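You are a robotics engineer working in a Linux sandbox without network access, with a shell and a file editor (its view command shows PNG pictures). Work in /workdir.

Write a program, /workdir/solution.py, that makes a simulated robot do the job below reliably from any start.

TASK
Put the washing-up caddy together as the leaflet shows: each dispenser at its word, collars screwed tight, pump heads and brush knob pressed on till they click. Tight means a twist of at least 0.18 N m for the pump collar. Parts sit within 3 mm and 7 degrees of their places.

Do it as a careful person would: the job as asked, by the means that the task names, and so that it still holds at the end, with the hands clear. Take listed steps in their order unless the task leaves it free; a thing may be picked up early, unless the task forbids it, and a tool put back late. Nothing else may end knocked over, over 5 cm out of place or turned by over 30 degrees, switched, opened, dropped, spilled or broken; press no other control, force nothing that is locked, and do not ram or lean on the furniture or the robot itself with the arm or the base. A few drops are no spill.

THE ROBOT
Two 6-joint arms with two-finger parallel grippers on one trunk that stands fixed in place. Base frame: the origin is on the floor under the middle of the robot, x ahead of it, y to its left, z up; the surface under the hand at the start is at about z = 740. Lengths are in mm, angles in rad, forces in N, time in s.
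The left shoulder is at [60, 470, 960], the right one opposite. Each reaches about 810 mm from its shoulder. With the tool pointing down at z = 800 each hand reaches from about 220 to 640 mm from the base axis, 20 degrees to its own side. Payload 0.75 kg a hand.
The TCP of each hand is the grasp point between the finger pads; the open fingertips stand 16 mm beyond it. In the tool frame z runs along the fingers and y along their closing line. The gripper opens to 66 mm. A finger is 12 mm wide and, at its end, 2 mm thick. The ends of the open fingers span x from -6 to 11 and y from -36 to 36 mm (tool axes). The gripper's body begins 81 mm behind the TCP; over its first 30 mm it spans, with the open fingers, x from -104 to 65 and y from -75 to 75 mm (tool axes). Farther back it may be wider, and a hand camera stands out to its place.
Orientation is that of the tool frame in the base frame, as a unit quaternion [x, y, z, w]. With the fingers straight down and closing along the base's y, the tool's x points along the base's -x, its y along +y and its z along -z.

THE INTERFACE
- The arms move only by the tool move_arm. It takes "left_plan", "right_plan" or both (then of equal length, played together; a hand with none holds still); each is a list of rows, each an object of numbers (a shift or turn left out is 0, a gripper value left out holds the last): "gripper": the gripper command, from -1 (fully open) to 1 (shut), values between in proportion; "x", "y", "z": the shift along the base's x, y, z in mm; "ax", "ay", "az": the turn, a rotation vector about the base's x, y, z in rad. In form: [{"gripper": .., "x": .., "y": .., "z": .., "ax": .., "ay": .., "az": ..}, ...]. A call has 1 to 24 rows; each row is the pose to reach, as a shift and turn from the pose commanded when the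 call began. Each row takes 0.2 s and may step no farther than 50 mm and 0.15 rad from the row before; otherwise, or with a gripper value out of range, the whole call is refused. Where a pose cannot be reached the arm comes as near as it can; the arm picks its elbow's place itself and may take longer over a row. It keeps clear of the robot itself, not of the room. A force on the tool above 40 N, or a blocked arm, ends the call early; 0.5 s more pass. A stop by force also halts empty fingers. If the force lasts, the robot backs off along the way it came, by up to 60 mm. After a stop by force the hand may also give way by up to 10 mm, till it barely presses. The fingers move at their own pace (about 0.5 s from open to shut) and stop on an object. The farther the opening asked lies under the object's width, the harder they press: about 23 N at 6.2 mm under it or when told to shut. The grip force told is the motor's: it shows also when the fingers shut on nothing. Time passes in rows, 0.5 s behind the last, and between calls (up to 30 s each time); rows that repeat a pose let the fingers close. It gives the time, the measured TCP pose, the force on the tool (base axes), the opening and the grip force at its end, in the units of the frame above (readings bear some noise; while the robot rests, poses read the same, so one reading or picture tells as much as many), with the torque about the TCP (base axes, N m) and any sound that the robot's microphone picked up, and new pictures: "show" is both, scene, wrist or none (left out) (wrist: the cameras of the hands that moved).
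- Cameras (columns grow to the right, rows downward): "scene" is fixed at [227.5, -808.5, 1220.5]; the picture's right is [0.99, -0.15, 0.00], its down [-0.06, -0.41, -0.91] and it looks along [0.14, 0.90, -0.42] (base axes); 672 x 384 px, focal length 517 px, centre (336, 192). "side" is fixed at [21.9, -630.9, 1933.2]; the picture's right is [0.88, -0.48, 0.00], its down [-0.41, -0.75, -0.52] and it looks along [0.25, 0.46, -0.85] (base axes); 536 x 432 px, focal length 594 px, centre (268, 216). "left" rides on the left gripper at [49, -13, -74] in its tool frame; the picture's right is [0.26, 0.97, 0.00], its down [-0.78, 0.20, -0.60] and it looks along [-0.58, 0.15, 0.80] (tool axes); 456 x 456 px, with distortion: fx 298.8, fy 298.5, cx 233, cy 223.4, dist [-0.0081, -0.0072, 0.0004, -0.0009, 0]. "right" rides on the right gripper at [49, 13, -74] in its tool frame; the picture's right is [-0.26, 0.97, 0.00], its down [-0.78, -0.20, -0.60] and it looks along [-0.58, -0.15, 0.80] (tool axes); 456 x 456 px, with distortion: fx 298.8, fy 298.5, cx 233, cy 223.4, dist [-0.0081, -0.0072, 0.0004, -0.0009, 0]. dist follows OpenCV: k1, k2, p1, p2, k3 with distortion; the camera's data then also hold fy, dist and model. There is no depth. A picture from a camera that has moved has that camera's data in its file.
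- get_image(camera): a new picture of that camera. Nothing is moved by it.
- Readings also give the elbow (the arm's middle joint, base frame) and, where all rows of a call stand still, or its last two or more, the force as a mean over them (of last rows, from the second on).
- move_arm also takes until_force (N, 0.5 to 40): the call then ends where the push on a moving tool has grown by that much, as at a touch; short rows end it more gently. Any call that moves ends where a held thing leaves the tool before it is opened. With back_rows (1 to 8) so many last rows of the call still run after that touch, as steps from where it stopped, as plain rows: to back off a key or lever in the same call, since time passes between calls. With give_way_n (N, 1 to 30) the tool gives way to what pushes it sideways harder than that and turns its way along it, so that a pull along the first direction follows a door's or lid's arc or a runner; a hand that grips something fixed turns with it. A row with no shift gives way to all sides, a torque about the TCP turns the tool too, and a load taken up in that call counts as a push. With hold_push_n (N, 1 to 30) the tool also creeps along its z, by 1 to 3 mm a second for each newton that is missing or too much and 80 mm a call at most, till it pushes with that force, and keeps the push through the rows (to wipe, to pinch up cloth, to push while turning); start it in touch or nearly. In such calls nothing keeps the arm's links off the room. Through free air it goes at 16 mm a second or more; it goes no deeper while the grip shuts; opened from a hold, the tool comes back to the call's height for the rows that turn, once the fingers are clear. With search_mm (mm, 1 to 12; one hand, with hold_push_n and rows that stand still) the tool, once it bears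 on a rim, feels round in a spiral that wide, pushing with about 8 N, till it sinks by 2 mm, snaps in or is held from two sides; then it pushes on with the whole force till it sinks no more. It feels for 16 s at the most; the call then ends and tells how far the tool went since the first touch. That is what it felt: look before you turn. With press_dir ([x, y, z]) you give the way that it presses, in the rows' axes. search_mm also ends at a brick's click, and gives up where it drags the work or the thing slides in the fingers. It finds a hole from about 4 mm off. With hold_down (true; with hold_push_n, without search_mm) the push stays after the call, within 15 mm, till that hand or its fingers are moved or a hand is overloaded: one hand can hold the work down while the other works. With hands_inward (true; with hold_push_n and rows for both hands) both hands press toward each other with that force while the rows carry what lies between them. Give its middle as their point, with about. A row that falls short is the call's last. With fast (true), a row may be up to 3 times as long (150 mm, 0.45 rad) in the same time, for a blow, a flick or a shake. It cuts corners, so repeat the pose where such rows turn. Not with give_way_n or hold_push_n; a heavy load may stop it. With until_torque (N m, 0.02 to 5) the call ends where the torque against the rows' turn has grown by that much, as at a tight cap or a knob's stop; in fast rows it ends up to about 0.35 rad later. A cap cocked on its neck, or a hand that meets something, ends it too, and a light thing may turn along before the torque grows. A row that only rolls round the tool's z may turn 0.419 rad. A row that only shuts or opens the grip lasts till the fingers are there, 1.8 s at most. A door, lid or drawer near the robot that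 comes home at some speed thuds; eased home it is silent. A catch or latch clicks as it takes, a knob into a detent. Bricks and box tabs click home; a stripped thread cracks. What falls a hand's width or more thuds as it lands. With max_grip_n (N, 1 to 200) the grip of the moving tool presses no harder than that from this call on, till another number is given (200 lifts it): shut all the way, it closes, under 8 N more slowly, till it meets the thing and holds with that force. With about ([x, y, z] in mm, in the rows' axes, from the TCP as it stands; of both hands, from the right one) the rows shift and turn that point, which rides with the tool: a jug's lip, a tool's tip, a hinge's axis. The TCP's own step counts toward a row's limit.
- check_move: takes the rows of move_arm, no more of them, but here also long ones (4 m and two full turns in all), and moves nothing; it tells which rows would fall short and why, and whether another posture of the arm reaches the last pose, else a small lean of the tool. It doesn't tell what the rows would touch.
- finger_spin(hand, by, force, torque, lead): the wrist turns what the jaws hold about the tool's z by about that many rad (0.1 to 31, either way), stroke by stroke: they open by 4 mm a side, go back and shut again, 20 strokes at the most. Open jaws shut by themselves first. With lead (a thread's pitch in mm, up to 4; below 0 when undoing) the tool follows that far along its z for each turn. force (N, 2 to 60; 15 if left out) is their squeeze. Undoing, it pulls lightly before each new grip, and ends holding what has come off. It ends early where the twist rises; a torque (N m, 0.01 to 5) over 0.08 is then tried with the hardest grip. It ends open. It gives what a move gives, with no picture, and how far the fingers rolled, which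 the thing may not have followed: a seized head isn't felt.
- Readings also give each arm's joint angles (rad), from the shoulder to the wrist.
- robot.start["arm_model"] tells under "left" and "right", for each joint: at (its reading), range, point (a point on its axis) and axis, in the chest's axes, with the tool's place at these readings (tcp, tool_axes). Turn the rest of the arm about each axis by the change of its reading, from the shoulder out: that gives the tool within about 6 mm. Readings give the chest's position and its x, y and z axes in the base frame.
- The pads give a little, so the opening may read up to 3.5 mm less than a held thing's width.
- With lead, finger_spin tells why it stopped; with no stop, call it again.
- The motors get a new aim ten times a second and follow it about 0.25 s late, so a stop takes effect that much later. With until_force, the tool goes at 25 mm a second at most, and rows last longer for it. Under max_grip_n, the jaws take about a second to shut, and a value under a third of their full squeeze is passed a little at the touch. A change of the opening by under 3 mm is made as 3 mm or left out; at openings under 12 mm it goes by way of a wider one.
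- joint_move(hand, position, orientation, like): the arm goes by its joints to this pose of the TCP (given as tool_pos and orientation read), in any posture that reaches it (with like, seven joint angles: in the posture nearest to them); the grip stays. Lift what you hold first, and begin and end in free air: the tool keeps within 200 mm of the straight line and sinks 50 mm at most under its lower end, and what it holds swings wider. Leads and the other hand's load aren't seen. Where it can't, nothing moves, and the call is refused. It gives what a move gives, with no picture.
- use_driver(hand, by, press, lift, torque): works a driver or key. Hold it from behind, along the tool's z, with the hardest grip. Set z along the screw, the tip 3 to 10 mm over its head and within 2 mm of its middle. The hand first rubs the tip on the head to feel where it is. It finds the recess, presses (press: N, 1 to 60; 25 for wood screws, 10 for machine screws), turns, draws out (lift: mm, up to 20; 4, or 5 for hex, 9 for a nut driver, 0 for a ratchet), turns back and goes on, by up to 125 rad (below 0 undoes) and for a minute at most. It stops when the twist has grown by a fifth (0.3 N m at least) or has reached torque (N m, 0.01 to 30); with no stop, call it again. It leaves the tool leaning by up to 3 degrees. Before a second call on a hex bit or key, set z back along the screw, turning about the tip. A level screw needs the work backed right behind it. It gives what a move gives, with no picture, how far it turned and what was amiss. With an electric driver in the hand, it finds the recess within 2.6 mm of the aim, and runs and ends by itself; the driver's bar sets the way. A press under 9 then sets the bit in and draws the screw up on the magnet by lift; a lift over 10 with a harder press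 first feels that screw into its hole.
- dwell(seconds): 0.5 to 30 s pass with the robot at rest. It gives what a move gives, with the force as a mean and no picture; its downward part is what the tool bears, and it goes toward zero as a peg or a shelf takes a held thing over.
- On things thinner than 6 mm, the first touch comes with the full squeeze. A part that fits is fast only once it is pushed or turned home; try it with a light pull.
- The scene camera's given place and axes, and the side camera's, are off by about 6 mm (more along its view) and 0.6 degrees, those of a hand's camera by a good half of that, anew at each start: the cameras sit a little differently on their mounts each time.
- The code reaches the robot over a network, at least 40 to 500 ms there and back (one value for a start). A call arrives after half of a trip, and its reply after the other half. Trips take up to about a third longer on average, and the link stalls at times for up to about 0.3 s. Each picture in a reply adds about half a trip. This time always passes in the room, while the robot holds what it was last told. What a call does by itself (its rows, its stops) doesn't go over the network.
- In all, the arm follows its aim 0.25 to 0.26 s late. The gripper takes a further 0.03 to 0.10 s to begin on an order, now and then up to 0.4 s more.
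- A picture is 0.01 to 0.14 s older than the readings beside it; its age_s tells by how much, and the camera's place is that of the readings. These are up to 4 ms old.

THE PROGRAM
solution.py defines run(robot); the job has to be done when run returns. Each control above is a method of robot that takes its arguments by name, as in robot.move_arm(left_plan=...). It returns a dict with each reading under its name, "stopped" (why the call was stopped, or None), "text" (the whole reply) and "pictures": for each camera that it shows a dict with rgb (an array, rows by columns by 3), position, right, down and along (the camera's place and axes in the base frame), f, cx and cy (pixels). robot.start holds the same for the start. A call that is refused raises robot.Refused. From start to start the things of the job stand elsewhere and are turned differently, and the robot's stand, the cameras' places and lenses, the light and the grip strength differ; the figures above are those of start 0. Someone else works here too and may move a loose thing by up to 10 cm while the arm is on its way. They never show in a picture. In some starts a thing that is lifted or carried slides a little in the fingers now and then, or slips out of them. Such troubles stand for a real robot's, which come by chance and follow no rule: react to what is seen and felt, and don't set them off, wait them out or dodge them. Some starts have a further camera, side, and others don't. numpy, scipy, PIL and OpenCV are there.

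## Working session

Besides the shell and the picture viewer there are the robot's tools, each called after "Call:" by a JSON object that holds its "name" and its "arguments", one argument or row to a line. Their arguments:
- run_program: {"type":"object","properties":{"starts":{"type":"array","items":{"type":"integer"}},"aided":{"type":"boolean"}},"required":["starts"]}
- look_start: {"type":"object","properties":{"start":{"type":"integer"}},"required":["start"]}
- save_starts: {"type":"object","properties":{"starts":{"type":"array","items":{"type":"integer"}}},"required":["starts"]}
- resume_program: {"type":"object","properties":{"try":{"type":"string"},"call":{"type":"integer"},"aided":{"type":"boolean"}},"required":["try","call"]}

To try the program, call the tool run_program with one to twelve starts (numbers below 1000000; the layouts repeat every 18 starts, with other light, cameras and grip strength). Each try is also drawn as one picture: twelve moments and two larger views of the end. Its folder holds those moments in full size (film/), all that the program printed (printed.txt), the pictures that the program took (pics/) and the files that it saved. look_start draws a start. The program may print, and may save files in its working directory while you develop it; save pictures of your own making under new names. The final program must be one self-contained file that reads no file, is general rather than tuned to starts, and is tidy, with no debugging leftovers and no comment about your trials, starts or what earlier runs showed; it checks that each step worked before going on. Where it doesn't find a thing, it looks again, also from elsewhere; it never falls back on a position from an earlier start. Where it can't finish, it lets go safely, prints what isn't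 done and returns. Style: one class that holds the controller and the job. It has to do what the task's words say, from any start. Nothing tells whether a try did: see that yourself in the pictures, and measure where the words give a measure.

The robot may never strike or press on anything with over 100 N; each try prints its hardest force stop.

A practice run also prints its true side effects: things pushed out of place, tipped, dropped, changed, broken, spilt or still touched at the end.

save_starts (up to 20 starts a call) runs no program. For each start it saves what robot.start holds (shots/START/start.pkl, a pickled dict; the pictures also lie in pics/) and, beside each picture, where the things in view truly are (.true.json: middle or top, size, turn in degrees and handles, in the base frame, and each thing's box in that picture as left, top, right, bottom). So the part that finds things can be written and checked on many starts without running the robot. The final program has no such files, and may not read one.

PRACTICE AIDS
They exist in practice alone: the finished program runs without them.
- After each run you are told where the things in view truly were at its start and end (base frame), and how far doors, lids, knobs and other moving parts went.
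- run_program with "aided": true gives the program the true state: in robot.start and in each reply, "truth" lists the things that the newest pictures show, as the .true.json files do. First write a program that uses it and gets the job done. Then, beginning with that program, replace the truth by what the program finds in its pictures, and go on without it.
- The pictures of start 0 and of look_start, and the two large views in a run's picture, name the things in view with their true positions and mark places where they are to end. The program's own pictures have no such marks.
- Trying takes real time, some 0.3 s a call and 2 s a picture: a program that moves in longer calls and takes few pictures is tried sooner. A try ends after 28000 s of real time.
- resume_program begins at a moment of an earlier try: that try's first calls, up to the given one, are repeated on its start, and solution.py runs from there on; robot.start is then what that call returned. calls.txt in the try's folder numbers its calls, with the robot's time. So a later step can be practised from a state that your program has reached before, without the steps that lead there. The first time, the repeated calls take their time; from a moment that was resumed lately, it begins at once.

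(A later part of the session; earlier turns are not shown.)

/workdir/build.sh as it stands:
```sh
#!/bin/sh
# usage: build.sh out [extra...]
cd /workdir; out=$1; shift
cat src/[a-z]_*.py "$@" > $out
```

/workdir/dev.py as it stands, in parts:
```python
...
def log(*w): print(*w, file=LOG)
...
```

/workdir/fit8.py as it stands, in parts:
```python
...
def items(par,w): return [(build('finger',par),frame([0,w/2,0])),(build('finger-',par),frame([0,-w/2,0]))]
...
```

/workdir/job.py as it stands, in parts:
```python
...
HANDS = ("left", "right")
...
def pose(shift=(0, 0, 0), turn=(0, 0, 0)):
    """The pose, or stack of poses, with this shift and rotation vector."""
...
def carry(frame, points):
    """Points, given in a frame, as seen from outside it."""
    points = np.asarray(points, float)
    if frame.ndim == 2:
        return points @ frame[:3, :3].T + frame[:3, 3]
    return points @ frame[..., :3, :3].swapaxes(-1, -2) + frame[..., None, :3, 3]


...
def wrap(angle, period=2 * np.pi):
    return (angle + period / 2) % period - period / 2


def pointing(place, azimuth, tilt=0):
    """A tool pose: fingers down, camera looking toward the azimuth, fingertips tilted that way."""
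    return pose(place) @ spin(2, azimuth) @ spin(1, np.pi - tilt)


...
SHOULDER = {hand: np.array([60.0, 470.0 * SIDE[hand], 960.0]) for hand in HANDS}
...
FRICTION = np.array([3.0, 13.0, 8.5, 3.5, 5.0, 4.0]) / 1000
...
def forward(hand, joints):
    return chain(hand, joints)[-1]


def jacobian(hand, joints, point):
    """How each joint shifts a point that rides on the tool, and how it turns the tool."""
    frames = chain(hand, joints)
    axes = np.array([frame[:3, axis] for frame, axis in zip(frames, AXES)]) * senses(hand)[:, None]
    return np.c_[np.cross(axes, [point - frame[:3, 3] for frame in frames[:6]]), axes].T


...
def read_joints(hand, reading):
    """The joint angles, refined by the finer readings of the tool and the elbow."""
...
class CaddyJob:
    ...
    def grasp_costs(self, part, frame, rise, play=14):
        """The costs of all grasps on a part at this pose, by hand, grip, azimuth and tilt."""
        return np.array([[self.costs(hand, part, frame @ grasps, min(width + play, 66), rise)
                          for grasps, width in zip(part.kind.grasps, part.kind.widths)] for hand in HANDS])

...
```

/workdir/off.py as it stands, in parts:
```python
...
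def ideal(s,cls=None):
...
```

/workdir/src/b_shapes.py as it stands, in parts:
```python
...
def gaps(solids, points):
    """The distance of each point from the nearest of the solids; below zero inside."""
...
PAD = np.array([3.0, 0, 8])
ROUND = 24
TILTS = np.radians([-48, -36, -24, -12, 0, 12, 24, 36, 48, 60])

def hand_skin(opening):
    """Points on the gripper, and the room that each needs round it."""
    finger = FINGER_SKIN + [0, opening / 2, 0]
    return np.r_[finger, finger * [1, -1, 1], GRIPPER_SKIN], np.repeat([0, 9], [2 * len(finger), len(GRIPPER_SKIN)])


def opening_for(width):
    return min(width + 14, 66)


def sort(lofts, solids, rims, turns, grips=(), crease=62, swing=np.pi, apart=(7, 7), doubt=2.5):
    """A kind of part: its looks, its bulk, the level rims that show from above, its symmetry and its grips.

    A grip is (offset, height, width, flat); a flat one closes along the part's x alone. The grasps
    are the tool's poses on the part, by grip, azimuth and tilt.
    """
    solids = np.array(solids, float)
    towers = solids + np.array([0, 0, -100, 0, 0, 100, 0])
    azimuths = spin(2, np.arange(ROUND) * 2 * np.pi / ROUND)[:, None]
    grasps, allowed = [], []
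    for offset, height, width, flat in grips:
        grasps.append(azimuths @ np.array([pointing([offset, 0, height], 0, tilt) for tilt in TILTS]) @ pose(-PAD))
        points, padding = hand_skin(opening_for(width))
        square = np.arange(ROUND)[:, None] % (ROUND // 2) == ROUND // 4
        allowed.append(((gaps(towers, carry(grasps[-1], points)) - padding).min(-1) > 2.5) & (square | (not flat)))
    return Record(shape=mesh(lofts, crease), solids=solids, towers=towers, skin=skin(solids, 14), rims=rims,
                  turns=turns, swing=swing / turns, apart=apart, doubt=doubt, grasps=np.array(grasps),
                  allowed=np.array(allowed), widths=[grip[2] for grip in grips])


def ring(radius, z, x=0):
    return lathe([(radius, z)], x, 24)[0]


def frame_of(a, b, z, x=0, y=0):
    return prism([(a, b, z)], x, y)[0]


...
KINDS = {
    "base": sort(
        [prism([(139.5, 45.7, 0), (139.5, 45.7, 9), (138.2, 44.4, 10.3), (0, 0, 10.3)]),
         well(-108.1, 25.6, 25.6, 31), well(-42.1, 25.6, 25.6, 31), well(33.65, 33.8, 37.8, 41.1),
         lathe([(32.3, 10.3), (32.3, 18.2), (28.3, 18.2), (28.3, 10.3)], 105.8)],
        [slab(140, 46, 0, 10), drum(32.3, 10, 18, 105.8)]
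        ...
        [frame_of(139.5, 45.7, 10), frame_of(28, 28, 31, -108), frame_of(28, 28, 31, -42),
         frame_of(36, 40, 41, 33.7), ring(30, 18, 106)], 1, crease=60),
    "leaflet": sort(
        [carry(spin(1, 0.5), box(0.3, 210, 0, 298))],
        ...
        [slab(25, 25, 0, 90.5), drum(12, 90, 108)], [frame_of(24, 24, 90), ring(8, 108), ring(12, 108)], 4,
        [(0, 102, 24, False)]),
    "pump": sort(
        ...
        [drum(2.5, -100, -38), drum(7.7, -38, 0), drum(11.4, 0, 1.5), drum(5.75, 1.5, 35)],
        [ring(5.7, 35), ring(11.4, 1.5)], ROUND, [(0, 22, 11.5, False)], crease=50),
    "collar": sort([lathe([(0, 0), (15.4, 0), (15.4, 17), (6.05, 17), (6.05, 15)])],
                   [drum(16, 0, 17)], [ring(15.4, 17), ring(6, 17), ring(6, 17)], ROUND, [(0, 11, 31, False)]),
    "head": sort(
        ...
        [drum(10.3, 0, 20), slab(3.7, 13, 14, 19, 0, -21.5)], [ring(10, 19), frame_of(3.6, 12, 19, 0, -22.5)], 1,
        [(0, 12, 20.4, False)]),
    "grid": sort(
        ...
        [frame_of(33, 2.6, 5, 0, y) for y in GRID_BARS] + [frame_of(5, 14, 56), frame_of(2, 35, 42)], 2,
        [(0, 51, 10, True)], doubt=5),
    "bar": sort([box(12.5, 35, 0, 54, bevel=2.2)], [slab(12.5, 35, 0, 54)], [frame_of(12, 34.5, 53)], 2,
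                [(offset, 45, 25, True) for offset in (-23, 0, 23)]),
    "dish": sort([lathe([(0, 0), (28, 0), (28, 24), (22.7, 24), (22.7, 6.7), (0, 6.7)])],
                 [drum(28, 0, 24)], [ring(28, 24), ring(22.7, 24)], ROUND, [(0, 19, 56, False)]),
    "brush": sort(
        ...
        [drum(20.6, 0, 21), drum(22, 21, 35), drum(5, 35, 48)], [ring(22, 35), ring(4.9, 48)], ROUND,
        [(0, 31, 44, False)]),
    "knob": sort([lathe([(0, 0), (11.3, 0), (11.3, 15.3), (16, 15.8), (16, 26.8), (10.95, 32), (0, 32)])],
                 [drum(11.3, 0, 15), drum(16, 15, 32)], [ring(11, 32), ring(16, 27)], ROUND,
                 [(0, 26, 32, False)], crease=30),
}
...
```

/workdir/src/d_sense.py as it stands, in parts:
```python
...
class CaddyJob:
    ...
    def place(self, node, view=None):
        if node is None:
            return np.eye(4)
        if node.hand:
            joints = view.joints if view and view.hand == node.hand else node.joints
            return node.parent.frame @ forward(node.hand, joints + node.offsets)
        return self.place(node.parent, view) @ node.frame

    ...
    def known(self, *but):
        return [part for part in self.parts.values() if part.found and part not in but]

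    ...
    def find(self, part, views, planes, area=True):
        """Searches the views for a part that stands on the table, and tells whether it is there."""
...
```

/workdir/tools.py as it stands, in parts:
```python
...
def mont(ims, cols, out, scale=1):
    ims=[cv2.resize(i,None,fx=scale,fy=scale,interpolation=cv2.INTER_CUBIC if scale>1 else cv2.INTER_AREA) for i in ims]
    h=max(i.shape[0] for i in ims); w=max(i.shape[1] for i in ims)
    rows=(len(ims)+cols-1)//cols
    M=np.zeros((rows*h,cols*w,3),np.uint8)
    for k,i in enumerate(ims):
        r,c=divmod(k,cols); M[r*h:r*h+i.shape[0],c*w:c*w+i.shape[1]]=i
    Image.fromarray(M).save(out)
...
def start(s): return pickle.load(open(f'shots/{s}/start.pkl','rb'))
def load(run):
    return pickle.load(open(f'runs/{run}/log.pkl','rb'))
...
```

```bash
cd /workdir && cat src/e_move.py src/f_plan.py && cat dev.py x1.py off.py t6.py tools.py
```

```text
    # ------------------------------------------------------------ moving

    def take(self, reading):
        self.reading = reading
        for hand, arm in self.arms.items():
            joints = read_joints(hand, reading)
            self.drift(hand, length(joints - arm.joints))
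            arm.joints, arm.opening = joints, reading[hand + "_grip_width"]

    def send(self, hand, aims, opening=None, **options):
        """Plays one row for each aim of the joints, and gives the reason if the call was stopped."""
        arm = self.arms[hand]
        start, frames = forward(hand, arm.aim), forward(hand, np.array(aims))
        turns = Rotation.from_matrix(frames[:, :3, :3] @ start[:3, :3].T).as_rotvec()
        rows = [dict(zip(("x", "y", "z", "ax", "ay", "az"), map(float, row)))
                for row in np.c_[frames[:, :3, 3] - start[:3, 3], turns]]
        if opening is not None:
            rows[0]["gripper"] = float(np.clip(1 - opening / 33, -1, 1))
        self.take(self.robot.move_arm(**{hand + "_plan": rows}, **options))
        arm.aim = arm.joints + sag(hand, arm.joints) if self.reading["stopped"] else aims[-1]
        return self.reading["stopped"]

    def play(self, hand, aims, pace, opening=None, **options):
        """Runs through aims of the joints at so many mm a row, easing in and out."""
        aims = np.array([self.arms[hand].aim, *aims])
        frames = forward(hand, aims)
        turns = Rotation.from_matrix(frames[1:, :3, :3] @ frames[:-1, :3, :3].swapaxes(1, 2)).magnitude()
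        steps = np.maximum(length(np.diff(frames[:, :3, 3], axis=0)) / pace, turns / min(0.135, pace / 80))
        passed = np.r_[0, np.cumsum(steps)]
        ticks = np.arange(int(passed[-1]) + 3) + 0.5
        marks = np.cumsum(np.minimum(1, np.minimum(ticks / 1.5, ticks[::-1] / 2.5)))
        rows = np.array([np.interp(marks * passed[-1] / marks[-1], passed, column) for column in aims.T]).T
        for rows in np.array_split(rows, int(np.ceil(len(rows) / 22))):
            if self.send(hand, rows, opening, **options):
                raise Mishap(self.reading["stopped"])

    def follow(self, hand, postures, pace=45, opening=None, free=True):
        """Runs through postures, leading each joint by as much as weight and friction hold it back."""
        arm, aims = self.arms[hand], []
        for here, there in zip([arm.joints, *postures], postures):
            way = np.linspace(here, there, int(abs(there - here).max() / 0.05) + 2)
            aims += list(way + sag(hand, way) + FRICTION * np.clip((there - here) / 0.0005, -1, 1))
        self.play(hand, aims, pace, opening)
        if free:
            arm.aim = arm.aim + LEARNING * (arm.joints - postures[-1])

    def postures(self, hand, frames):
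        """The joint readings at which the tool truly has these poses; NaN where it cannot."""
        arm = self.arms[hand]
        joints = backward(hand, inverse(arm.parent.frame) @ frames @ inverse(self.tools[hand].frame)) - arm.offsets
        return np.where(((joints > JOINT_LOW) & (joints < JOINT_HIGH)).all(-1, keepdims=True), joints, np.nan)

    def posture(self, hand, frame):
        """The joint readings for a pose, with the tool leaning as little as it must to get there."""
        tip = frame[:3, 3]
        leans = np.arange(0, 0.7, 0.004)[:, None] * unit(np.cross(frame[:3, 2], tip - SHOULDER[hand]))
        joints = self.postures(hand, pose(tip, leans) @ pose(-tip) @ frame)
        joints = joints[~np.isnan(joints[:, 0])]
        if not len(joints):
            raise Mishap("out of reach")
        return joints[0]

    def line(self, hand, start, end):
        """The postures along the straight way between two poses of the tool."""
        step = untwist(inverse(start) @ end)
        shares = np.linspace(0, 1, int(length(step[:3]) / 25) + 2)
        return [self.posture(hand, start @ twist(share * step)) for share in shares]

    def glide(self, hand, frame, pace=25, **options):
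        self.follow(hand, self.line(hand, self.place(self.tools[hand]), frame)[1:], pace, **options)

    def snap(self, hand):
        """A picture from the hand's camera, taken at rest."""
        arm = self.arms[hand]
        self.send(hand, [arm.aim], show="wrist")
        return make_view(self.reading["pictures"][hand], hand, arm.joints, arm.opening)

    def park(self, hand):
        self.follow(hand, [self.posture(hand, pointing([290, 470 * SIDE[hand], 1030], 0))])

    def tour(self, shift):
        """Pictures of the whole work place from both hands, those toward the middle first."""
        views = {}
        for hand in HANDS:
            self.park(OTHER[hand])
            for index, (x, y, z, azimuth) in enumerate(SURVEY):
                frame = pointing(np.add([x, y * SIDE[hand], z], shift), azimuth * SIDE[hand])
                self.follow(hand, [self.posture(hand, frame)], opening=66)
                views[index, hand] = self.snap(hand)
        self.park(HANDS[-1])
        return [views[key] for key in sorted(views)]

    # ------------------------------------------------------------ planning

    def held(self, hand):
        return next((part for part in self.parts.values() if part.parent is self.tools[hand]), None)

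    def hand_points(self, hand, joints, opening, load=None):
        """Points on the forearm, the gripper and its load in the room, and the room that each needs."""
        arm = self.arms[hand]
        frames = chain(hand, joints + arm.offsets)
        points, padding = hand_skin(opening)
        if load:
            points = np.r_[points, carry(load.frame, load.kind.skin)]
        forearm = np.linspace(frames[2][..., :3, 3], frames[4][..., :3, 3], 9, axis=-2)
        points = np.concatenate([forearm, carry(frames[6], points)], -2)
        return carry(arm.parent.frame, points), np.r_[[42] * 9, padding, np.zeros(len(load.kind.skin) if load else 0)]

    def clearance(self, points, padding, *but):
        """The least room that the points have, for each posture; up to 30 mm."""
        room = np.minimum(points[..., 2] - TABLE + 5 - padding, 30)
        padding = np.broadcast_to(padding, room.shape)
        for part in self.known(*but):
            frame, shape = self.place(part), part.kind.shape
            near = length(points - carry(frame, shape.middle)) < shape.radius + 30 + padding
            gap = gaps(part.kind.towers, carry(inverse(frame), points[near])) - padding[near]
            room[near] = np.minimum(room[near], gap)
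        return room.min(-1)

    def strain(self, hand, frames):
        """How awkward these poses of the tool are for the arm; infinite if out of reach."""
        joints = self.postures(hand, frames)
        margins = np.minimum(joints - JOINT_LOW, JOINT_HIGH - joints)
        strain = 3 * np.exp(-margins / 0.15).sum(-1) + 0.15 * joints[..., 3] ** 2 + 0.05 * joints[..., 5] ** 2
        return np.where(margins.min(-1) > 0.06, strain, np.inf)

    def costs(self, hand, part, frames, opening, rise):
        """How hard it is to hold a part with these poses of the tool, coming from above."""
        costs = np.maximum(self.strain(hand, frames), self.strain(hand, raised(frames, rise)))
        costs += (np.arccos(np.clip(-frames[..., 2, 2], -1, 1)) / 0.9) ** 2
        able = np.isfinite(costs)
        if able.any():
            room = self.clearance(*self.hand_points(hand, self.postures(hand, frames[able]), opening), part)
            costs[able] += np.where(room > 0.5, 2.5 * np.exp(-room / 4), np.inf)
        return costs

    def grasp_costs(self, part, frame, rise, play=14):
        """The costs of all grasps on a part at this pose, by hand, grip, azimuth and tilt."""
        return np.array([[self.costs(hand, part, frame @ grasps, min(width + play, 66), rise)
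                          for grasps, width in zip(part.kind.grasps, part.kind.widths)] for hand in HANDS])

    def spots(self, part):
        """A few free places on the table, among the parts, at which a part can be set down."""
        cells = FLOOR[::5, ::5].reshape(-1, 2)
        cells = cells[[cv2.pointPolygonTest(self.work_area, tuple(cell), False) > 0 for cell in cells]]
        points = np.c_[cells, np.full(len(cells), TABLE + 5)]
        room = np.min([gaps(other.kind.towers, carry(inverse(self.place(other)), points))
                       for other in self.known(part)], 0) - length(part.kind.skin[:, :2]).max()
        reach = np.max([length(cells - SHOULDER[hand][:2]) for hand in HANDS], 0)
        worth, spots = np.minimum(room, 45) - 0.12 * reach, []
        for cell in cells[room > 10][np.argsort(-worth[room > 10])]:
            if len(spots) < 7 and all(length(cell - spot[:2, 3]) > 70 for spot in spots):
                spots.append(pose([*cell, TABLE]))
        return spots

    def plan(self, part, goal, depth):
        """The hand and the grasp to take a part with, and where to set it down if it needs a second grasp."""
        kind = part.kind
        barred = np.where(kind.allowed, 0, np.inf)
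        here = self.grasp_costs(part, self.place(part), 25 + self.depth_of(part)) + barred
        there = self.grasp_costs(part, goal, depth + 25, 8)
        there = np.min([np.roll(there, -k, 2) for k in range(0, ROUND, ROUND // kind.turns)], 0) + barred
        best, spot = here + there, None
        least = best.min()
        if least > DETOUR + 1 and kind is not KINDS["pump"]:
            for frame in self.spots(part):
                between = self.grasp_costs(part, frame, 25)
                for k in range(ROUND):
                    first, second = here + np.roll(between, -k, 2), there + np.roll(between, -k, 2)
                    if first.min() + second.min() + DETOUR < least:
                        least = first.min() + second.min() + DETOUR
                        best, spot = first, frame @ spin(2, k * 2 * np.pi / ROUND)
        side, grip, azimuth, tilt = np.unravel_index(best.argmin(), best.shape)
        return Record(cost=least, hand=HANDS[side], grasp=kind.grasps[grip, azimuth, tilt], width=kind.widths[grip],
                      spot=spot, tilt=TILTS[tilt])

    def depth_of(self, part):
        """How far a part has to be lifted to come free."""
        return 45 if part.kind is KINDS["pump"] else 0


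import pickle, time, traceback, os, sys
np.set_printoptions(suppress=True, linewidth=220, precision=2)
LOG = open("log.txt", "a", buffering=1)
def log(*w): print(*w, file=LOG)
class Proxy:
    def __init__(s, robot):
        s.robot, s.start, s.Refused, s.calls = robot, robot.start, robot.Refused, []
        s.keep('start', {}, robot.start)
    def keep(s, name, kw, r):
        d = dict(r); d['call'] = (name, kw); d['wall'] = time.time(); d['cpu'] = time.process_time()
        d['pictures'] = {c: {k: v for k, v in p.items() if k != 'rgb'} for c, p in (r.get('pictures') or {}).items()}
        s.calls.append(d)
    def __getattr__(s, name):
        def call(**kw):
            r = getattr(s.robot, name)(**kw); s.keep(name, kw, r); return r
        return call
def run(robot):
    P = Proxy(robot); J = CaddyJob(P)
    J.tour(np.zeros(3))
    pickle.dump(P.calls, open('log.pkl', 'wb'))
import numpy as np, cv2, os, time, importlib, sys, tools
os.system('./build.sh job.py')
from job import *
np.set_printoptions(suppress=True,linewidth=200,precision=2)
def setup(run,tags=('survey',),cls=None):
    L=tools.load(run)
    J=(cls or CaddyJob)(Record(start=L[0]))
    V=[]
    for r in L[1:]:
        for c,p in (r.get('pictures') or {}).items():
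            if c in HANDS and (tags is None or r['tag'].startswith(tags)):
                v=make_view(p,c,read_joints(c,r),r[c+'_grip_width']); v.rgb=p['rgb']; v.tag=r['tag']; V.append(v)
    T={}
    for r in L:
        for t in r.get('truth') or []: T.setdefault((t['name'],tuple(t['centre'])),t)
    return J,V,list(T.values())
def overlay(J,v,k=2,extra=()):
    im=cv2.resize(v.rgb,None,fx=k,fy=k,interpolation=cv2.INTER_CUBIC)
    sc=J.screens(v)+list(extra)
    for it in sc:
        for p in trace(v,*it,sc,3).pixels: cv2.circle(im,tuple(np.round(((p+.5)*k-.5)*16).astype(int)),12,(255,0,255),-1,cv2.LINE_AA,4)
    return im
KN={'caddy base':'base','dish soap dispenser':'bottle','hand soap dispenser':'bottle','soap pump':'pump','pump collar':'collar','pump head':'head','drain grid':'grid','pumice block':'bar','laundry soap bar':'bar','brush dish':'dish','brush head':'brush','brush knob':'knob','pump block':'block'}
def tframe(t):
    f=pose([*t['centre'][:2],TABLE],[0,0,np.radians(t['yaw'])])
    if t['name']=='pump head': f=f@pose([0,12,0])
    if t['name']=='soap pump': f=raised(f,t['foot_top_z'][1]-35-TABLE)
    return f
import glob
def replies(run):
    L=tools.load(run); F=[f for f in sorted(glob.glob(f'runs/{run}/pics/*.png')) if not os.path.basename(f).startswith('000')]
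    k=0
    for r in L[1:]:
        for c,p in r['pictures'].items():
            assert F[k].endswith(c+'.png'),(F[k],c); p['file']=F[k]; k+=1
    return L
def viewof(r,c):
    p=r['pictures'][c]; rgb=tools.rd(p['file']); v=make_view(dict(p,rgb=rgb),c,read_joints(c,r),r[c+'_grip_width']); v.rgb=rgb; return v
def survey_views(run,cls=None):
    L=replies(run); J=(cls or CaddyJob)(Record(start=L[0]))
    V=[viewof(r,c) for r in L[1:] for c in r['pictures']][:14]
    V=[V[i+k] for i in range(7) for k in (0,7)]
    T={}
    for r in L[:32]:
        for t in r.get('truth') or []: T.setdefault((t['name'],tuple(t['centre'])),t)
    return J,V,list(T.values())
def gauge(J,T):
    P=[];Q=[]
    for n,p in J.parts.items():
        ts=[tframe(t)[:3,3] for t in T if KN.get(t['name'])==PARTS[n][0]]
        if ts and p.found:
            x=J.place(p)[:3,3]; t=min(ts,key=lambda t:length(t-x))
            if length(t-x)<25: P.append(x[0]+1j*x[1]); Q.append(t[0]+1j*t[1])
    P,Q=np.array(P),np.array(Q); r=((Q-Q.mean())*np.conj(P-P.mean())).sum(); r/=abs(r); t=Q.mean()-r*P.mean()
    return pose([t.real,t.imag,0],[0,0,np.angle(r)])
LEAF={0:(664,-23,4),1:(626,111,0),10:(683,89,1),11:(667,-112,0),14:(721,122,3),16:(725,-6,-3),2:(635,10,-1),3:(678,-74,0),4:(638,22,3),5:(632,-85,-2),6:(680,-103,0),8:(680,-34,2),9:(687,17,0),7:(652,20,0),12:(682,10,0),17:(680,160,3),13:(670,0,0),15:(670,0,0)}
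TN={'caddy base':['base'],'dish soap dispenser':['DISH dispenser'],'hand soap dispenser':['HANDS dispenser'],'soap pump':['first pump','second pump'],'pump collar':['first collar','second collar'],'pump head':['first head','second head'],'drain grid':['grid'],'pumice block':['pumice'],'laundry soap bar':['soap'],'brush dish':['dish'],'brush head':['brush'],'brush knob':['knob'],'pump block':['pump block']}
def ideal(s,cls=None):
    J=(cls or CaddyJob)(Record(start=tools.start(s)))
    T=tools.truth(s)
    for f in glob.glob(f'runs/011_start{s}/log.pkl'):
        T=T+[t for r in pickle.load(open(f,'rb')) for t in r.get('truth') or []]
    seen=[]
    for t in T:
        if (t['name'],t['centre']) in seen: continue
        seen.append((t['name'],t['centre']))
        for n in TN.get(t['name'],[]):
            if not J.parts[n].found: J.parts[n].frame=tframe(t); J.parts[n].found=True; break
    x,y,a=LEAF[s]; J.stand_at(J.parts['leaflet'],pose([x,y,740],[0,0,np.radians(a)]),1)
    J.outline_work_area()
    return J
import pickle
from off import *
from multiprocessing import Pool
STEPS=[('DISH dispenser','base',(-108.1,0,10),21),('HANDS dispenser','base',(-42.1,0,10),21),('first pump','DISH dispenser',(0,0,108),100),('second pump','HANDS dispenser',(0,0,108),100),
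('first collar','DISH dispenser',(0,0,98),47),('second collar','HANDS dispenser',(0,0,98),47),('first head','base',(-108.1,0,143),10),('second head','base',(-42.1,0,143),10),('grid','base',(33.65,0,10),31),('pumice','base',(14.6,0,15.6),36),('soap','base',(52.7,0,15.6),36),('dish','base',(105.8,0,10),8),('brush','base',(105.8,0,16.7),18),('knob','base',(105.8,0,51.5),13)]
def one(s):
    J=ideal(s); out=f'{s:2d}'; t0=time.time()
    for n,par,xyz,d in STEPS:
        p=J.parts[n]
        if not p.found: out+=' '+n[:2]+'?'; continue
        goal=J.place(J.parts[par])@pose(xyz)
        P=J.plan(p,goal,d); out+=f' {n.split()[-1][:3]}:{P.hand[0]}{np.degrees(P.tilt):.0f}'
        if P.spot is not None:
            p.frame=P.spot; Q=J.plan(p,goal,d); out+=f'>{Q.hand[0]}{np.degrees(Q.tilt):.0f}'+('!' if Q.spot is not None else '')
        out+=f'({P.cost:.1f})'
        p.frame=goal
    return out+f' {time.time()-t0:.0f}s'
for o in Pool(2).imap(one,range(18)): print(o,flush=True)
import numpy as np, cv2, json, pickle, glob, os
from PIL import Image
def mont(ims, cols, out, scale=1):
    ims=[cv2.resize(i,None,fx=scale,fy=scale,interpolation=cv2.INTER_CUBIC if scale>1 else cv2.INTER_AREA) for i in ims]
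    h=max(i.shape[0] for i in ims); w=max(i.shape[1] for i in ims)
    rows=(len(ims)+cols-1)//cols
    M=np.zeros((rows*h,cols*w,3),np.uint8)
    for k,i in enumerate(ims):
        r,c=divmod(k,cols); M[r*h:r*h+i.shape[0],c*w:c*w+i.shape[1]]=i
    Image.fromarray(M).save(out)
def rd(p): return np.array(Image.open(p).convert('RGB'))
def truth(s):
    T={}
    for p in glob.glob(f'shots/{s}/pics/000_*.true.json'):
        for t in json.load(open(p))['things']:
            T.setdefault((t['name'],tuple(t['centre'])),t)
    return [T[k] for k in sorted(T)]
def ray(c,u,v):
    d=np.array(c['right'])*(u-c['cx'])/c['f']+np.array(c['down'])*(v-c['cy'])/c['f']+np.array(c['along'])
    return np.array(c['position']),d/np.linalg.norm(d)
def tri(rs):
    A=np.zeros((3,3));b=np.zeros(3)
    for o,d in rs:
        M=np.eye(3)-np.outer(d,d);A+=M;b+=M@o
    return np.linalg.solve(A,b)
def onz(c,u,v,z):
    o,d=ray(c,u,v); return o+d*(z-o[2])/d[2]
def start(s): return pickle.load(open(f'shots/{s}/start.pkl','rb'))
def load(run):
    return pickle.load(open(f'runs/{run}/log.pkl','rb'))
def pics(run,tag=None):
    out=[]
    for i,r in enumerate(load(run)):
        for c,p in (r.get('pictures') or {}).items():
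            if c in('left','right') and (tag is None or r['tag'].startswith(tag)): out.append((i,c,p,r))
    return out
```

View /workdir/start0/pics/000_scene.png

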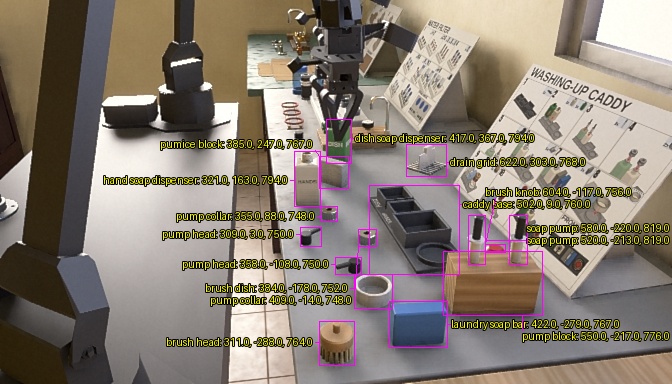

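```bash
cd /workdir && ls -t v | head -80 && ls runs && cat runs/010_start0/calls.txt | head -8
```

```text
s_011_start5.png
s_011_start16.png
s_011_start14.png
s_011_start11.png
s_011_start1.png
s_011_start10.png
s_011_start9.png
s_011_start8.png
s_011_start6.png
s_011_start4.png
s_011_start3.png
s_011_start2.png
s_010_start0.png
a.png
prof
cam_005_start8.pkl
cam_005_start17.pkl
cam_005_start12.pkl
cam_005_start7.pkl
obj.pkl
par.pkl
finger.pkl
mount.pkl
kin.pkl
b.png
c.png
002_start10
003_start0
004_start0
004_start3
004_start7
005_start12
005_start17
005_start7
005_start8
006_start3
006_start6
007_start3
007_start6
008_start3
009_start3
010_start0
011_start1
011_start10
011_start11
011_start14
011_start16
011_start2
011_start3
011_start4
011_start5
011_start6
011_start8
011_start9
1 2.9 s move_arm
2 5.4 s move_arm
3 6.3 s move_arm
4 9.2 s move_arm
5 10.2 s move_arm
6 14.4 s move_arm
7 15.3 s move_arm
8 17.6 s move_arm
```

```bash
cd /workdir && export OMP_NUM_THREADS=1 OPENBLAS_NUM_THREADS=1 && cat > t7.py <<'E'
from off import *
COL={'DISH dispenser':(0,160,0),'HANDS dispenser':(200,200,120),'soap':(60,120,255),'knob':(255,0,0),'brush':(200,130,30),'grid':(150,150,150),'dish':(0,200,200),'pumice':(255,0,255)}
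ims=[]
for s in range(18):
    J=ideal(s); k=0.42; im=np.full((int(600*k),int(1100*k),3),255,np.uint8)
    P=lambda p:np.round(np.c_[(600-p[:,1])*k,(800-p[:,0])*k]).astype(np.int32)
    for h in HANDS:
        for r in (585,700): cv2.circle(im,tuple(P(SHOULDER[h][None])[0]),int(r*k),(200,200,255) if r==585 else (255,220,200),1,cv2.LINE_AA)
    for p in J.known():
        for rim in p.kind.rims: cv2.polylines(im,[P(carry(p.frame,rim))],True,COL.get(p.name,(0,0,0) if 'collar' not in p.name else (120,60,200)),1,cv2.LINE_AA)
    cv2.putText(im,str(s),(5,20),0,.7,(0,0,0),2); im[-1]=0; im[:,-1]=0
    ims.append(im)
tools.mont(ims,3,'v/a.png')
E
python t7.py && echo ok
```

```text
ok
```

View /workdir/v/a.png

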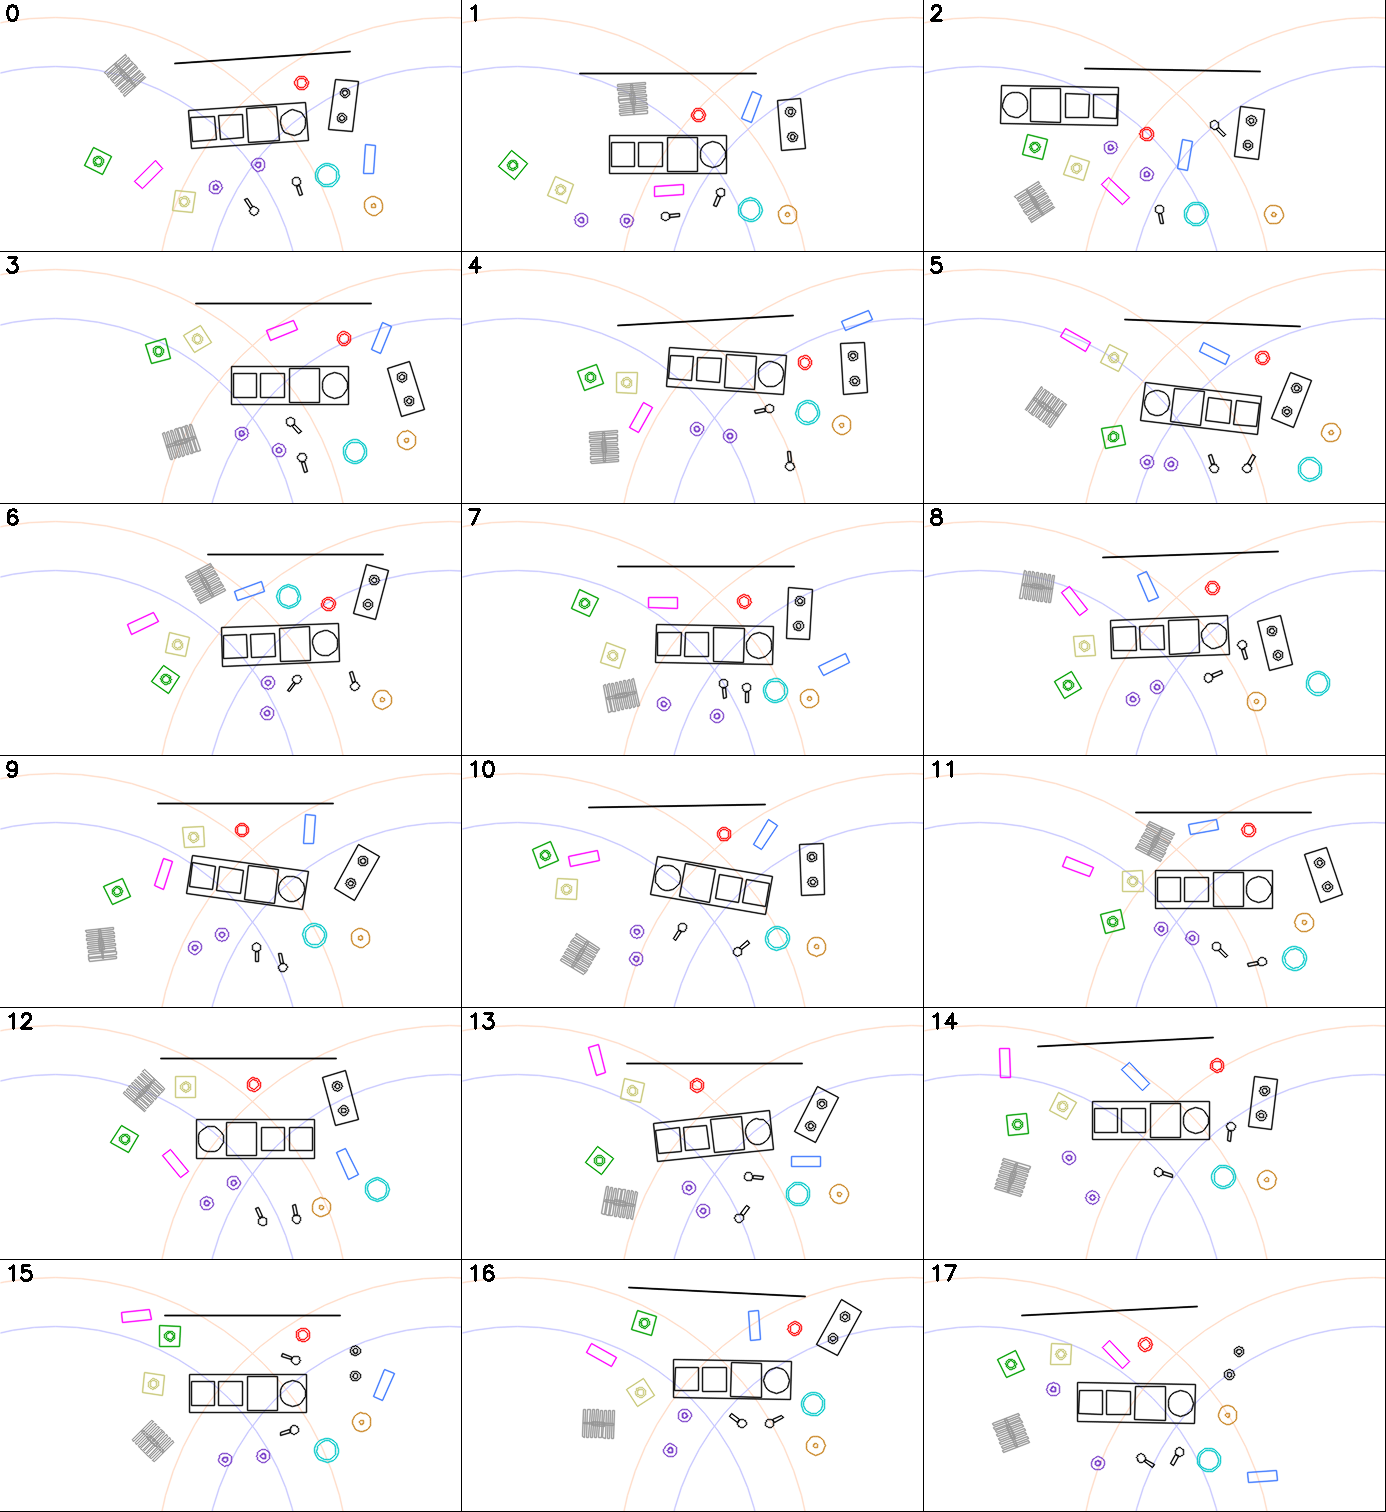

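```bash
cd /workdir && df -h . | tail -1 && du -sh runs && python - <<'E'
import pickle,numpy as np
s=pickle.load(open('shots/0/start.pkl','rb'))
print([k for k in s])
for j in s['arm_model']['left']['joints'] if isinstance(s['arm_model']['left'],dict) and 'joints' in s['arm_model']['left'] else [s['arm_model']['left']]: print(j)
L=pickle.load(open('runs/010_start0/log.pkl','rb'))
print(L[3]['text']); print([k for k in L[3]])
E
cat runs/010_start0/printed.txt | head -20; ls runs/010_start0 runs/010_start0/pics | head -30
```

```text
/dev/vda        252G  2.2G   79G   3% /
580M	runs
['stopped', 'text', 'clock', 'left_tool_pos', 'left_orientation', 'left_force', 'left_wrist_torque', 'left_grip_width', 'left_grip_force', 'left_joint angles', 'left_elbow', 'right_tool_pos', 'right_orientation', 'right_force', 'right_wrist_torque', 'right_grip_width', 'right_grip_force', 'right_joint angles', 'right_elbow', 'chest position', 'chest axes', 'pictures', 'arm_model']
{'at': [0.73531, 0.22829, 0.0, 1.4008, 0.00017, 1.52873, 0.73147], 'range': [[-3.05433, 3.05433], [-1.81514, 1.22173], [0.0, 0.0], [0.03491, 3.10669], [-3.05433, 3.05433], [-1.8326, 2.19911], [-3.05433, 3.05433]], 'point': [[60.0, 470.0, -48.0], [60.0, 470.0, 0.0], [60.0, 470.0, 0.0], [153.4, 385.5, 278.7], [301.4, 251.6, 267.1], [375.5, 184.6, 261.2], [374.2, 185.7, 156.5]], 'axis': [[0.0, 0.0, -1.0], [0.6708, 0.7416, 0.0], [0.0, 0.0, 0.0], [0.6708, 0.7416, 0.0], [-0.7403, 0.6697, 0.0583], [0.6708, 0.7416, -0.0002], [0.0122, -0.0108, 0.9999]], 'slides': [False, False, False, False, False, False, False], 'tcp': [373.1, 186.8, 61.5], 'tool_axes': [[-0.9999, 0.0029, 0.0114], [0.0031, 0.9999, 0.0108], [-0.0114, 0.0108, -0.9999]]}
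clock: 6.3
left_tool_pos: [398.3, 100.8, 941.6]
left_orientation: [0.389, 0.921, -0.011, -0.013]
left_force: [-7.3, 7.2, -2.1]
left_mean force: [-7.45, 8.13, -1.68]
left_wrist_torque: [-0.01, -0.09, 0.0]
left_grip_width: 65.9
left_grip_force: 0.0
left_joint angles: [0.817, 0.548, 0.0, 1.169, 0.031, 1.442, 0.014]
left_elbow: [202.0, 319.1, 1184.8]
right_tool_pos: [289.3, -470.3, 1042.4]
right_orientation: [0.0, 1.0, 0.017, 0.005]
right_force: [5.2, 0.3, 1.2]
right_mean force: [5.08, 0.1, 1.45]
right_wrist_torque: [-0.08, -0.09, -0.06]
right_grip_width: 65.9
right_grip_force: 0.0
right_joint angles: [-0.03, -0.435, 0.0, 2.056, 0.033, 1.511, -0.031]
right_elbow: [-12.0, -468.1, 1257.1]
left joints allow a turn about the tool's z of: [2.967, -2.967]
chest position: [0.1, -0.0, 959.9]
chest axes: [[1.0, 0.0, 0.0], [0.0, 1.0, 0.0], [0.0, 0.0, 1.0]]
['stopped', 'text', 'clock', 'left_tool_pos', 'left_orientation', 'left_force', 'left_mean force', 'left_wrist_torque', 'left_grip_width', 'left_grip_force', 'left_joint angles', 'left_elbow', 'right_tool_pos', 'right_orientation', 'right_force', 'right_mean force', 'right_wrist_torque', 'right_grip_width', 'right_grip_force', 'right_joint angles', 'right_elbow', "left joints allow a turn about the tool's z of", 'chest position', 'chest axes', 'truth', 'pictures', 'call', 'wall', 'cpu']
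runs/010_start0:
calls.txt
film
film.png
log.pkl
log.txt
pics
printed.txt
solution.py

runs/010_start0/pics:
000_left.json
000_left.png
000_right.json
000_right.png
000_scene.json
000_scene.png
000_side.json
000_side.png
004_left.json
004_left.png
006_left.json
006_left.png
009_left.json
009_left.png
011_left.json
011_left.png
014_left.json
014_left.png
016_left.json
```

```bash
cd /workdir && export OMP_NUM_THREADS=1 OPENBLAS_NUM_THREADS=1 && cat > t8.py <<'E'
from off import *
T=[]
for f in glob.glob('runs/011_start*/log.pkl'):
    L=pickle.load(open(f,'rb'))
    for r in L[1:]:
        for h in HANDS:
            if h+'_mean force' in r and h+'_plan' in r['call'][1] and r['call'][1].get('show'):
                q=read_joints(h,r); Jm=jacobian(h,q,forward(h,q)[:3,3]); Jm[:3]/=1000
                T.append(Jm.T@np.r_[r[h+'_mean force'],r[h+'_wrist_torque']])
T=np.array(T); print(len(T)); np.set_printoptions(precision=3)
print('median |tau|',np.median(abs(T),0)); print('90%',np.percentile(abs(T),90,0)); print('K',np.percentile(abs(T),70,0)/FRICTION)
E
python t8.py; grep -n "until_force\|hold_push" e*.py | head
```

```text
168
median |tau| [0.105 0.503 2.707 0.051 1.81  0.015]
90% [0.228 1.403 3.188 0.115 2.26  0.04 ]
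K [ 48.479  58.706 345.051  21.517 416.369   5.883]
e4.py:30:    x.go('right',[*p,740],R,step=5,until_force=6,tag='touch')
```

```bash
cd /workdir && python - <<'E'
import re
s=open('src/b_shapes.py').read()
s=s.replace("TILTS = np.radians([-48, -36, -24, -12, 0, 12, 24, 36, 48, 60])","TILTS = np.radians([-30, -20, -10, 0, 10, 20, 27, 34, 41, 48, 55])")
s=s.replace("""    A grip is (offset, height, width, flat); a flat one closes along the part's x alone. The grasps
    are the tool's poses on the part, by grip, azimuth and tilt.
""","""    A grip is (point, width, closing); it closes along the part's x or y axis, or any way. The
    grasps are the tool's poses on the part, by grip, azimuth and tilt.
""")
s=s.replace("""    for offset, height, width, flat in grips:
        grasps.append(azimuths @ np.array([pointing([offset, 0, height], 0, tilt) for tilt in TILTS]) @ pose(-PAD))
        points, padding = hand_skin(opening_for(width))
        square = np.arange(ROUND)[:, None] % (ROUND // 2) == ROUND // 4
        allowed.append(((gaps(towers, carry(grasps[-1], points)) - padding).min(-1) > 2.5) & (square | (not flat)))
""","""    for point, width, closing in grips:
        grasps.append(pose(point) @ azimuths @ pointing([0, 0, 0], 0, TILTS) @ pose(-PAD))
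        points, padding = hand_skin(opening_for(width))
        square = abs(grasps[-1][..., "xyz".find(closing), 1]) > 0.999 if closing else True
        allowed.append(((gaps(towers, carry(grasps[-1], points)) - padding).min(-1) > 2.5) & square)
""")
s=s.replace("widths=[grip[2] for grip in grips])","widths=[grip[1] for grip in grips])")
s=s.replace("frame_of(36, 40, 41, 33.7), ring(30, 18, 106)], 1, crease=60),","frame_of(36, 40, 41, 33.7), ring(30, 18, 106)], 1,\n        [((14, y, 31), 4, \"y\") for y in (-39.8, 39.8)], crease=60),")
s=s.replace("[(0, 102, 24, False)]",'[((0, 0, 102), 24, "")]')
s=s.replace("[(0, 22, 11.5, False)]",'[((0, 0, 22), 11.5, "")]')
s=s.replace("[(0, 11, 31, False)]",'[((0, 0, 11), 31, "")]')
s=s.replace("[(0, 12, 20.4, False)]",'[((0, 0, 12), 20.4, "")]')
s=s.replace("[(0, 51, 10, True)]",'[((0, 0, 51), 10, "x")]')
s=s.replace("[(offset, 45, 25, True) for offset in (-23, 0, 23)]",'[((0, y, 47), 25, "x") for y in (-24, 0, 24)]')
s=s.replace("[(0, 19, 56, False)]",'[((0, 0, 19), 56, "")]')
s=s.replace("[(0, 31, 44, False)]",'[((0, 0, 31), 44, "")]')
s=s.replace("[(0, 26, 32, False)]",'[((0, 0, 26), 32, "")]')
s=s.replace("}\n\n\n\n# Each","}\n\n# Each")
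open('src/b_shapes.py','w').write(s)
E
cat > t9.py <<'E'
from off import *
for k,v in KINDS.items():
    if len(v.widths): print(k,v.allowed.shape,v.allowed.sum((0,1)))
# feasibility of each goal with the caddy at a central place
STEPS=[('DISH dispenser','base',(-108.1,0,10),21),('HANDS dispenser','base',(-42.1,0,10),21),('first pump','DISH dispenser',(0,0,108),100),('second pump','HANDS dispenser',(0,0,108),100),
('first collar','DISH dispenser',(0,0,98),47),('second collar','HANDS dispenser',(0,0,98),47),('first head','base',(-108.1,0,137),10),('second head','base',(-42.1,0,137),10),('grid','base',(33.65,0,10),31),('pumice','base',(14.6,0,15.6),36),('soap','base',(52.7,0,15.6),36),('dish','base',(105.8,0,10),8),('brush','base',(105.8,0,16.7),18),('knob','base',(105.8,0,51.5),13)]
for x,y,yaw in [(400,0,-90),(430,15,-90),(400,0,90),(430,-15,90)]:
    J=ideal(0)
    for p in J.parts.values(): p.found=p.name in('base','leaflet')
    J.parts['base'].frame=pose([x,y,740],[0,0,np.radians(yaw)])
    print(x,y,yaw)
    for n,par,xyz,d in STEPS:
        p=J.parts[n]; goal=J.place(J.parts[par])@pose(xyz)
        c=J.grasp_costs(p,goal,d+25,8)+np.where(p.kind.allowed,0,np.inf)
        o=f'  {n:16s}'
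        for h in (0,1):
            g,a,t=np.unravel_index(c[h].argmin(),c[h].shape); o+=f' | {HANDS[h][0]} {c[h].min():5.2f} g{g} az{wrap(a*15+yaw,360):5.0f} t{np.degrees(TILTS[t]):4.0f} n{np.isfinite(c[h]).sum():3d}'
        if x==430 or not np.isfinite(c).any() or n in('grid','pumice','soap'): print(o)
        p.frame=goal; p.found=True
E
export OMP_NUM_THREADS=1 OPENBLAS_NUM_THREADS=1; python t9.py
```

```text
base (2, 24, 11) [2 2 2 4 4 2 2 2 2 0 0]
bottle (1, 24, 11) [ 0  0 24 24 24  0  0  0  0  0 24]
pump (1, 24, 11) [24 24 24 24 24 24 24 24 24 24 24]
collar (1, 24, 11) [24 24 24 24 24 24 24 24 24 24 24]
head (1, 24, 11) [12 12 12 14 14 12 12 12 10  8  8]
grid (1, 24, 11) [2 2 2 2 2 2 2 2 2 2 2]
bar (3, 24, 11) [6 6 6 6 6 6 6 6 6 6 6]
dish (1, 24, 11) [24 24 24 24 24 24 24 24 24 24 24]
brush (1, 24, 11) [24 24 24 24 24 24 24 24 24 24 24]
knob (1, 24, 11) [24 24 24 24 24 24 24 24 24 24 24]
400 0 -90
  grid             | l  2.33 g0 az    0 t  55 n  2 | r  2.04 g0 az    0 t  55 n  2
  pumice           | l  3.06 g0 az    0 t  41 n  3 | r  2.98 g0 az    0 t  41 n  3
  soap             | l  3.06 g0 az -180 t -30 n  8 | r  1.95 g0 az -180 t -10 n 18
430 15 -90
  DISH dispenser   | l  0.09 g0 az  -45 t  10 n 79 | r  2.12 g0 az   30 t  55 n  5
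  HANDS dispenser  | l  0.17 g0 az  -45 t  10 n 63 | r  1.81 g0 az   90 t  55 n  7
  first pump       | l  0.19 g0 az  -45 t  10 n180 | r  1.60 g0 az   45 t  48 n  9
  second pump      | l  0.32 g0 az  -45 t  20 n 98 | r  0.81 g0 az   60 t  34 n 28
  first collar     | l  0.42 g0 az  -45 t  10 n191 | r  2.18 g0 az   30 t  48 n  6
  second collar    | l  0.50 g0 az  -45 t  10 n130 | r  1.02 g0 az   60 t  27 n 42
  first head       | l  0.33 g0 az  -45 t  10 n 95 | r  3.11 g0 az   30 t  41 n  2
  second head      | l  0.41 g0 az  -45 t  10 n 75 | r  1.02 g0 az   30 t  34 n 14
  grid             | l  2.30 g0 az    0 t  55 n  2 | r  2.10 g0 az    0 t  55 n  2
  pumice           | l  3.04 g0 az    0 t  41 n  3 | r  3.05 g0 az    0 t  41 n  3
  soap             | l  3.03 g0 az -180 t -30 n  8 | r  2.07 g0 az -180 t -10 n 16
  dish             | l   inf g0 az  -90 t -30 n  0 | r  1.51 g0 az   75 t   0 n 65
  brush            | l  4.36 g0 az  -75 t  27 n  1 | r  0.87 g0 az   60 t   0 n117
  knob             | l  1.13 g0 az  -60 t  34 n 24 | r  0.18 g0 az   45 t  10 n185
400 0 90
  grid             | l  1.16 g0 az    0 t  41 n  5 | r  1.45 g0 az    0 t  41 n  5
  pumice           | l  2.98 g2 az    0 t  41 n  3 | r  3.06 g2 az    0 t  41 n  3
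  soap             | l  1.95 g2 az -180 t -10 n 18 | r  3.06 g2 az -180 t -30 n  8
430 -15 90
  DISH dispenser   | l  2.12 g0 az  -30 t  55 n  5 | r  0.09 g0 az   45 t  10 n 79
  HANDS dispenser  | l  1.81 g0 az  -90 t  55 n  7 | r  0.17 g0 az   45 t  10 n 63
  first pump       | l  1.60 g0 az  -45 t  48 n  9 | r  0.19 g0 az   45 t  10 n180
  second pump      | l  0.81 g0 az  -60 t  34 n 28 | r  0.32 g0 az   45 t  20 n 98
  first collar     | l  2.18 g0 az  -30 t  48 n  6 | r  0.42 g0 az   45 t  10 n191
  second collar    | l  1.02 g0 az  -60 t  27 n 42 | r  0.50 g0 az   45 t  10 n130
  first head       | l  1.95 g0 az  -30 t  48 n  4 | r  0.33 g0 az   45 t  10 n 98
  second head      | l  0.94 g0 az  -45 t  27 n 20 | r  0.41 g0 az   45 t  10 n 82
  grid             | l  1.21 g0 az    0 t  41 n  5 | r  1.43 g0 az    0 t  41 n  5
  pumice           | l  3.05 g2 az    0 t  41 n  3 | r  3.04 g2 az    0 t  41 n  3
  soap             | l  2.07 g2 az -180 t -10 n 16 | r  3.03 g2 az -180 t -30 n  8
  dish             | l  1.51 g0 az  -75 t   0 n 65 | r   inf g0 az   90 t -30 n  0
  brush            | l  0.87 g0 az  -60 t   0 n117 | r  4.36 g0 az   75 t  27 n  1
  knob             | l  0.18 g0 az  -45 t  10 n185 | r  1.13 g0 az   60 t  34 n 24
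```

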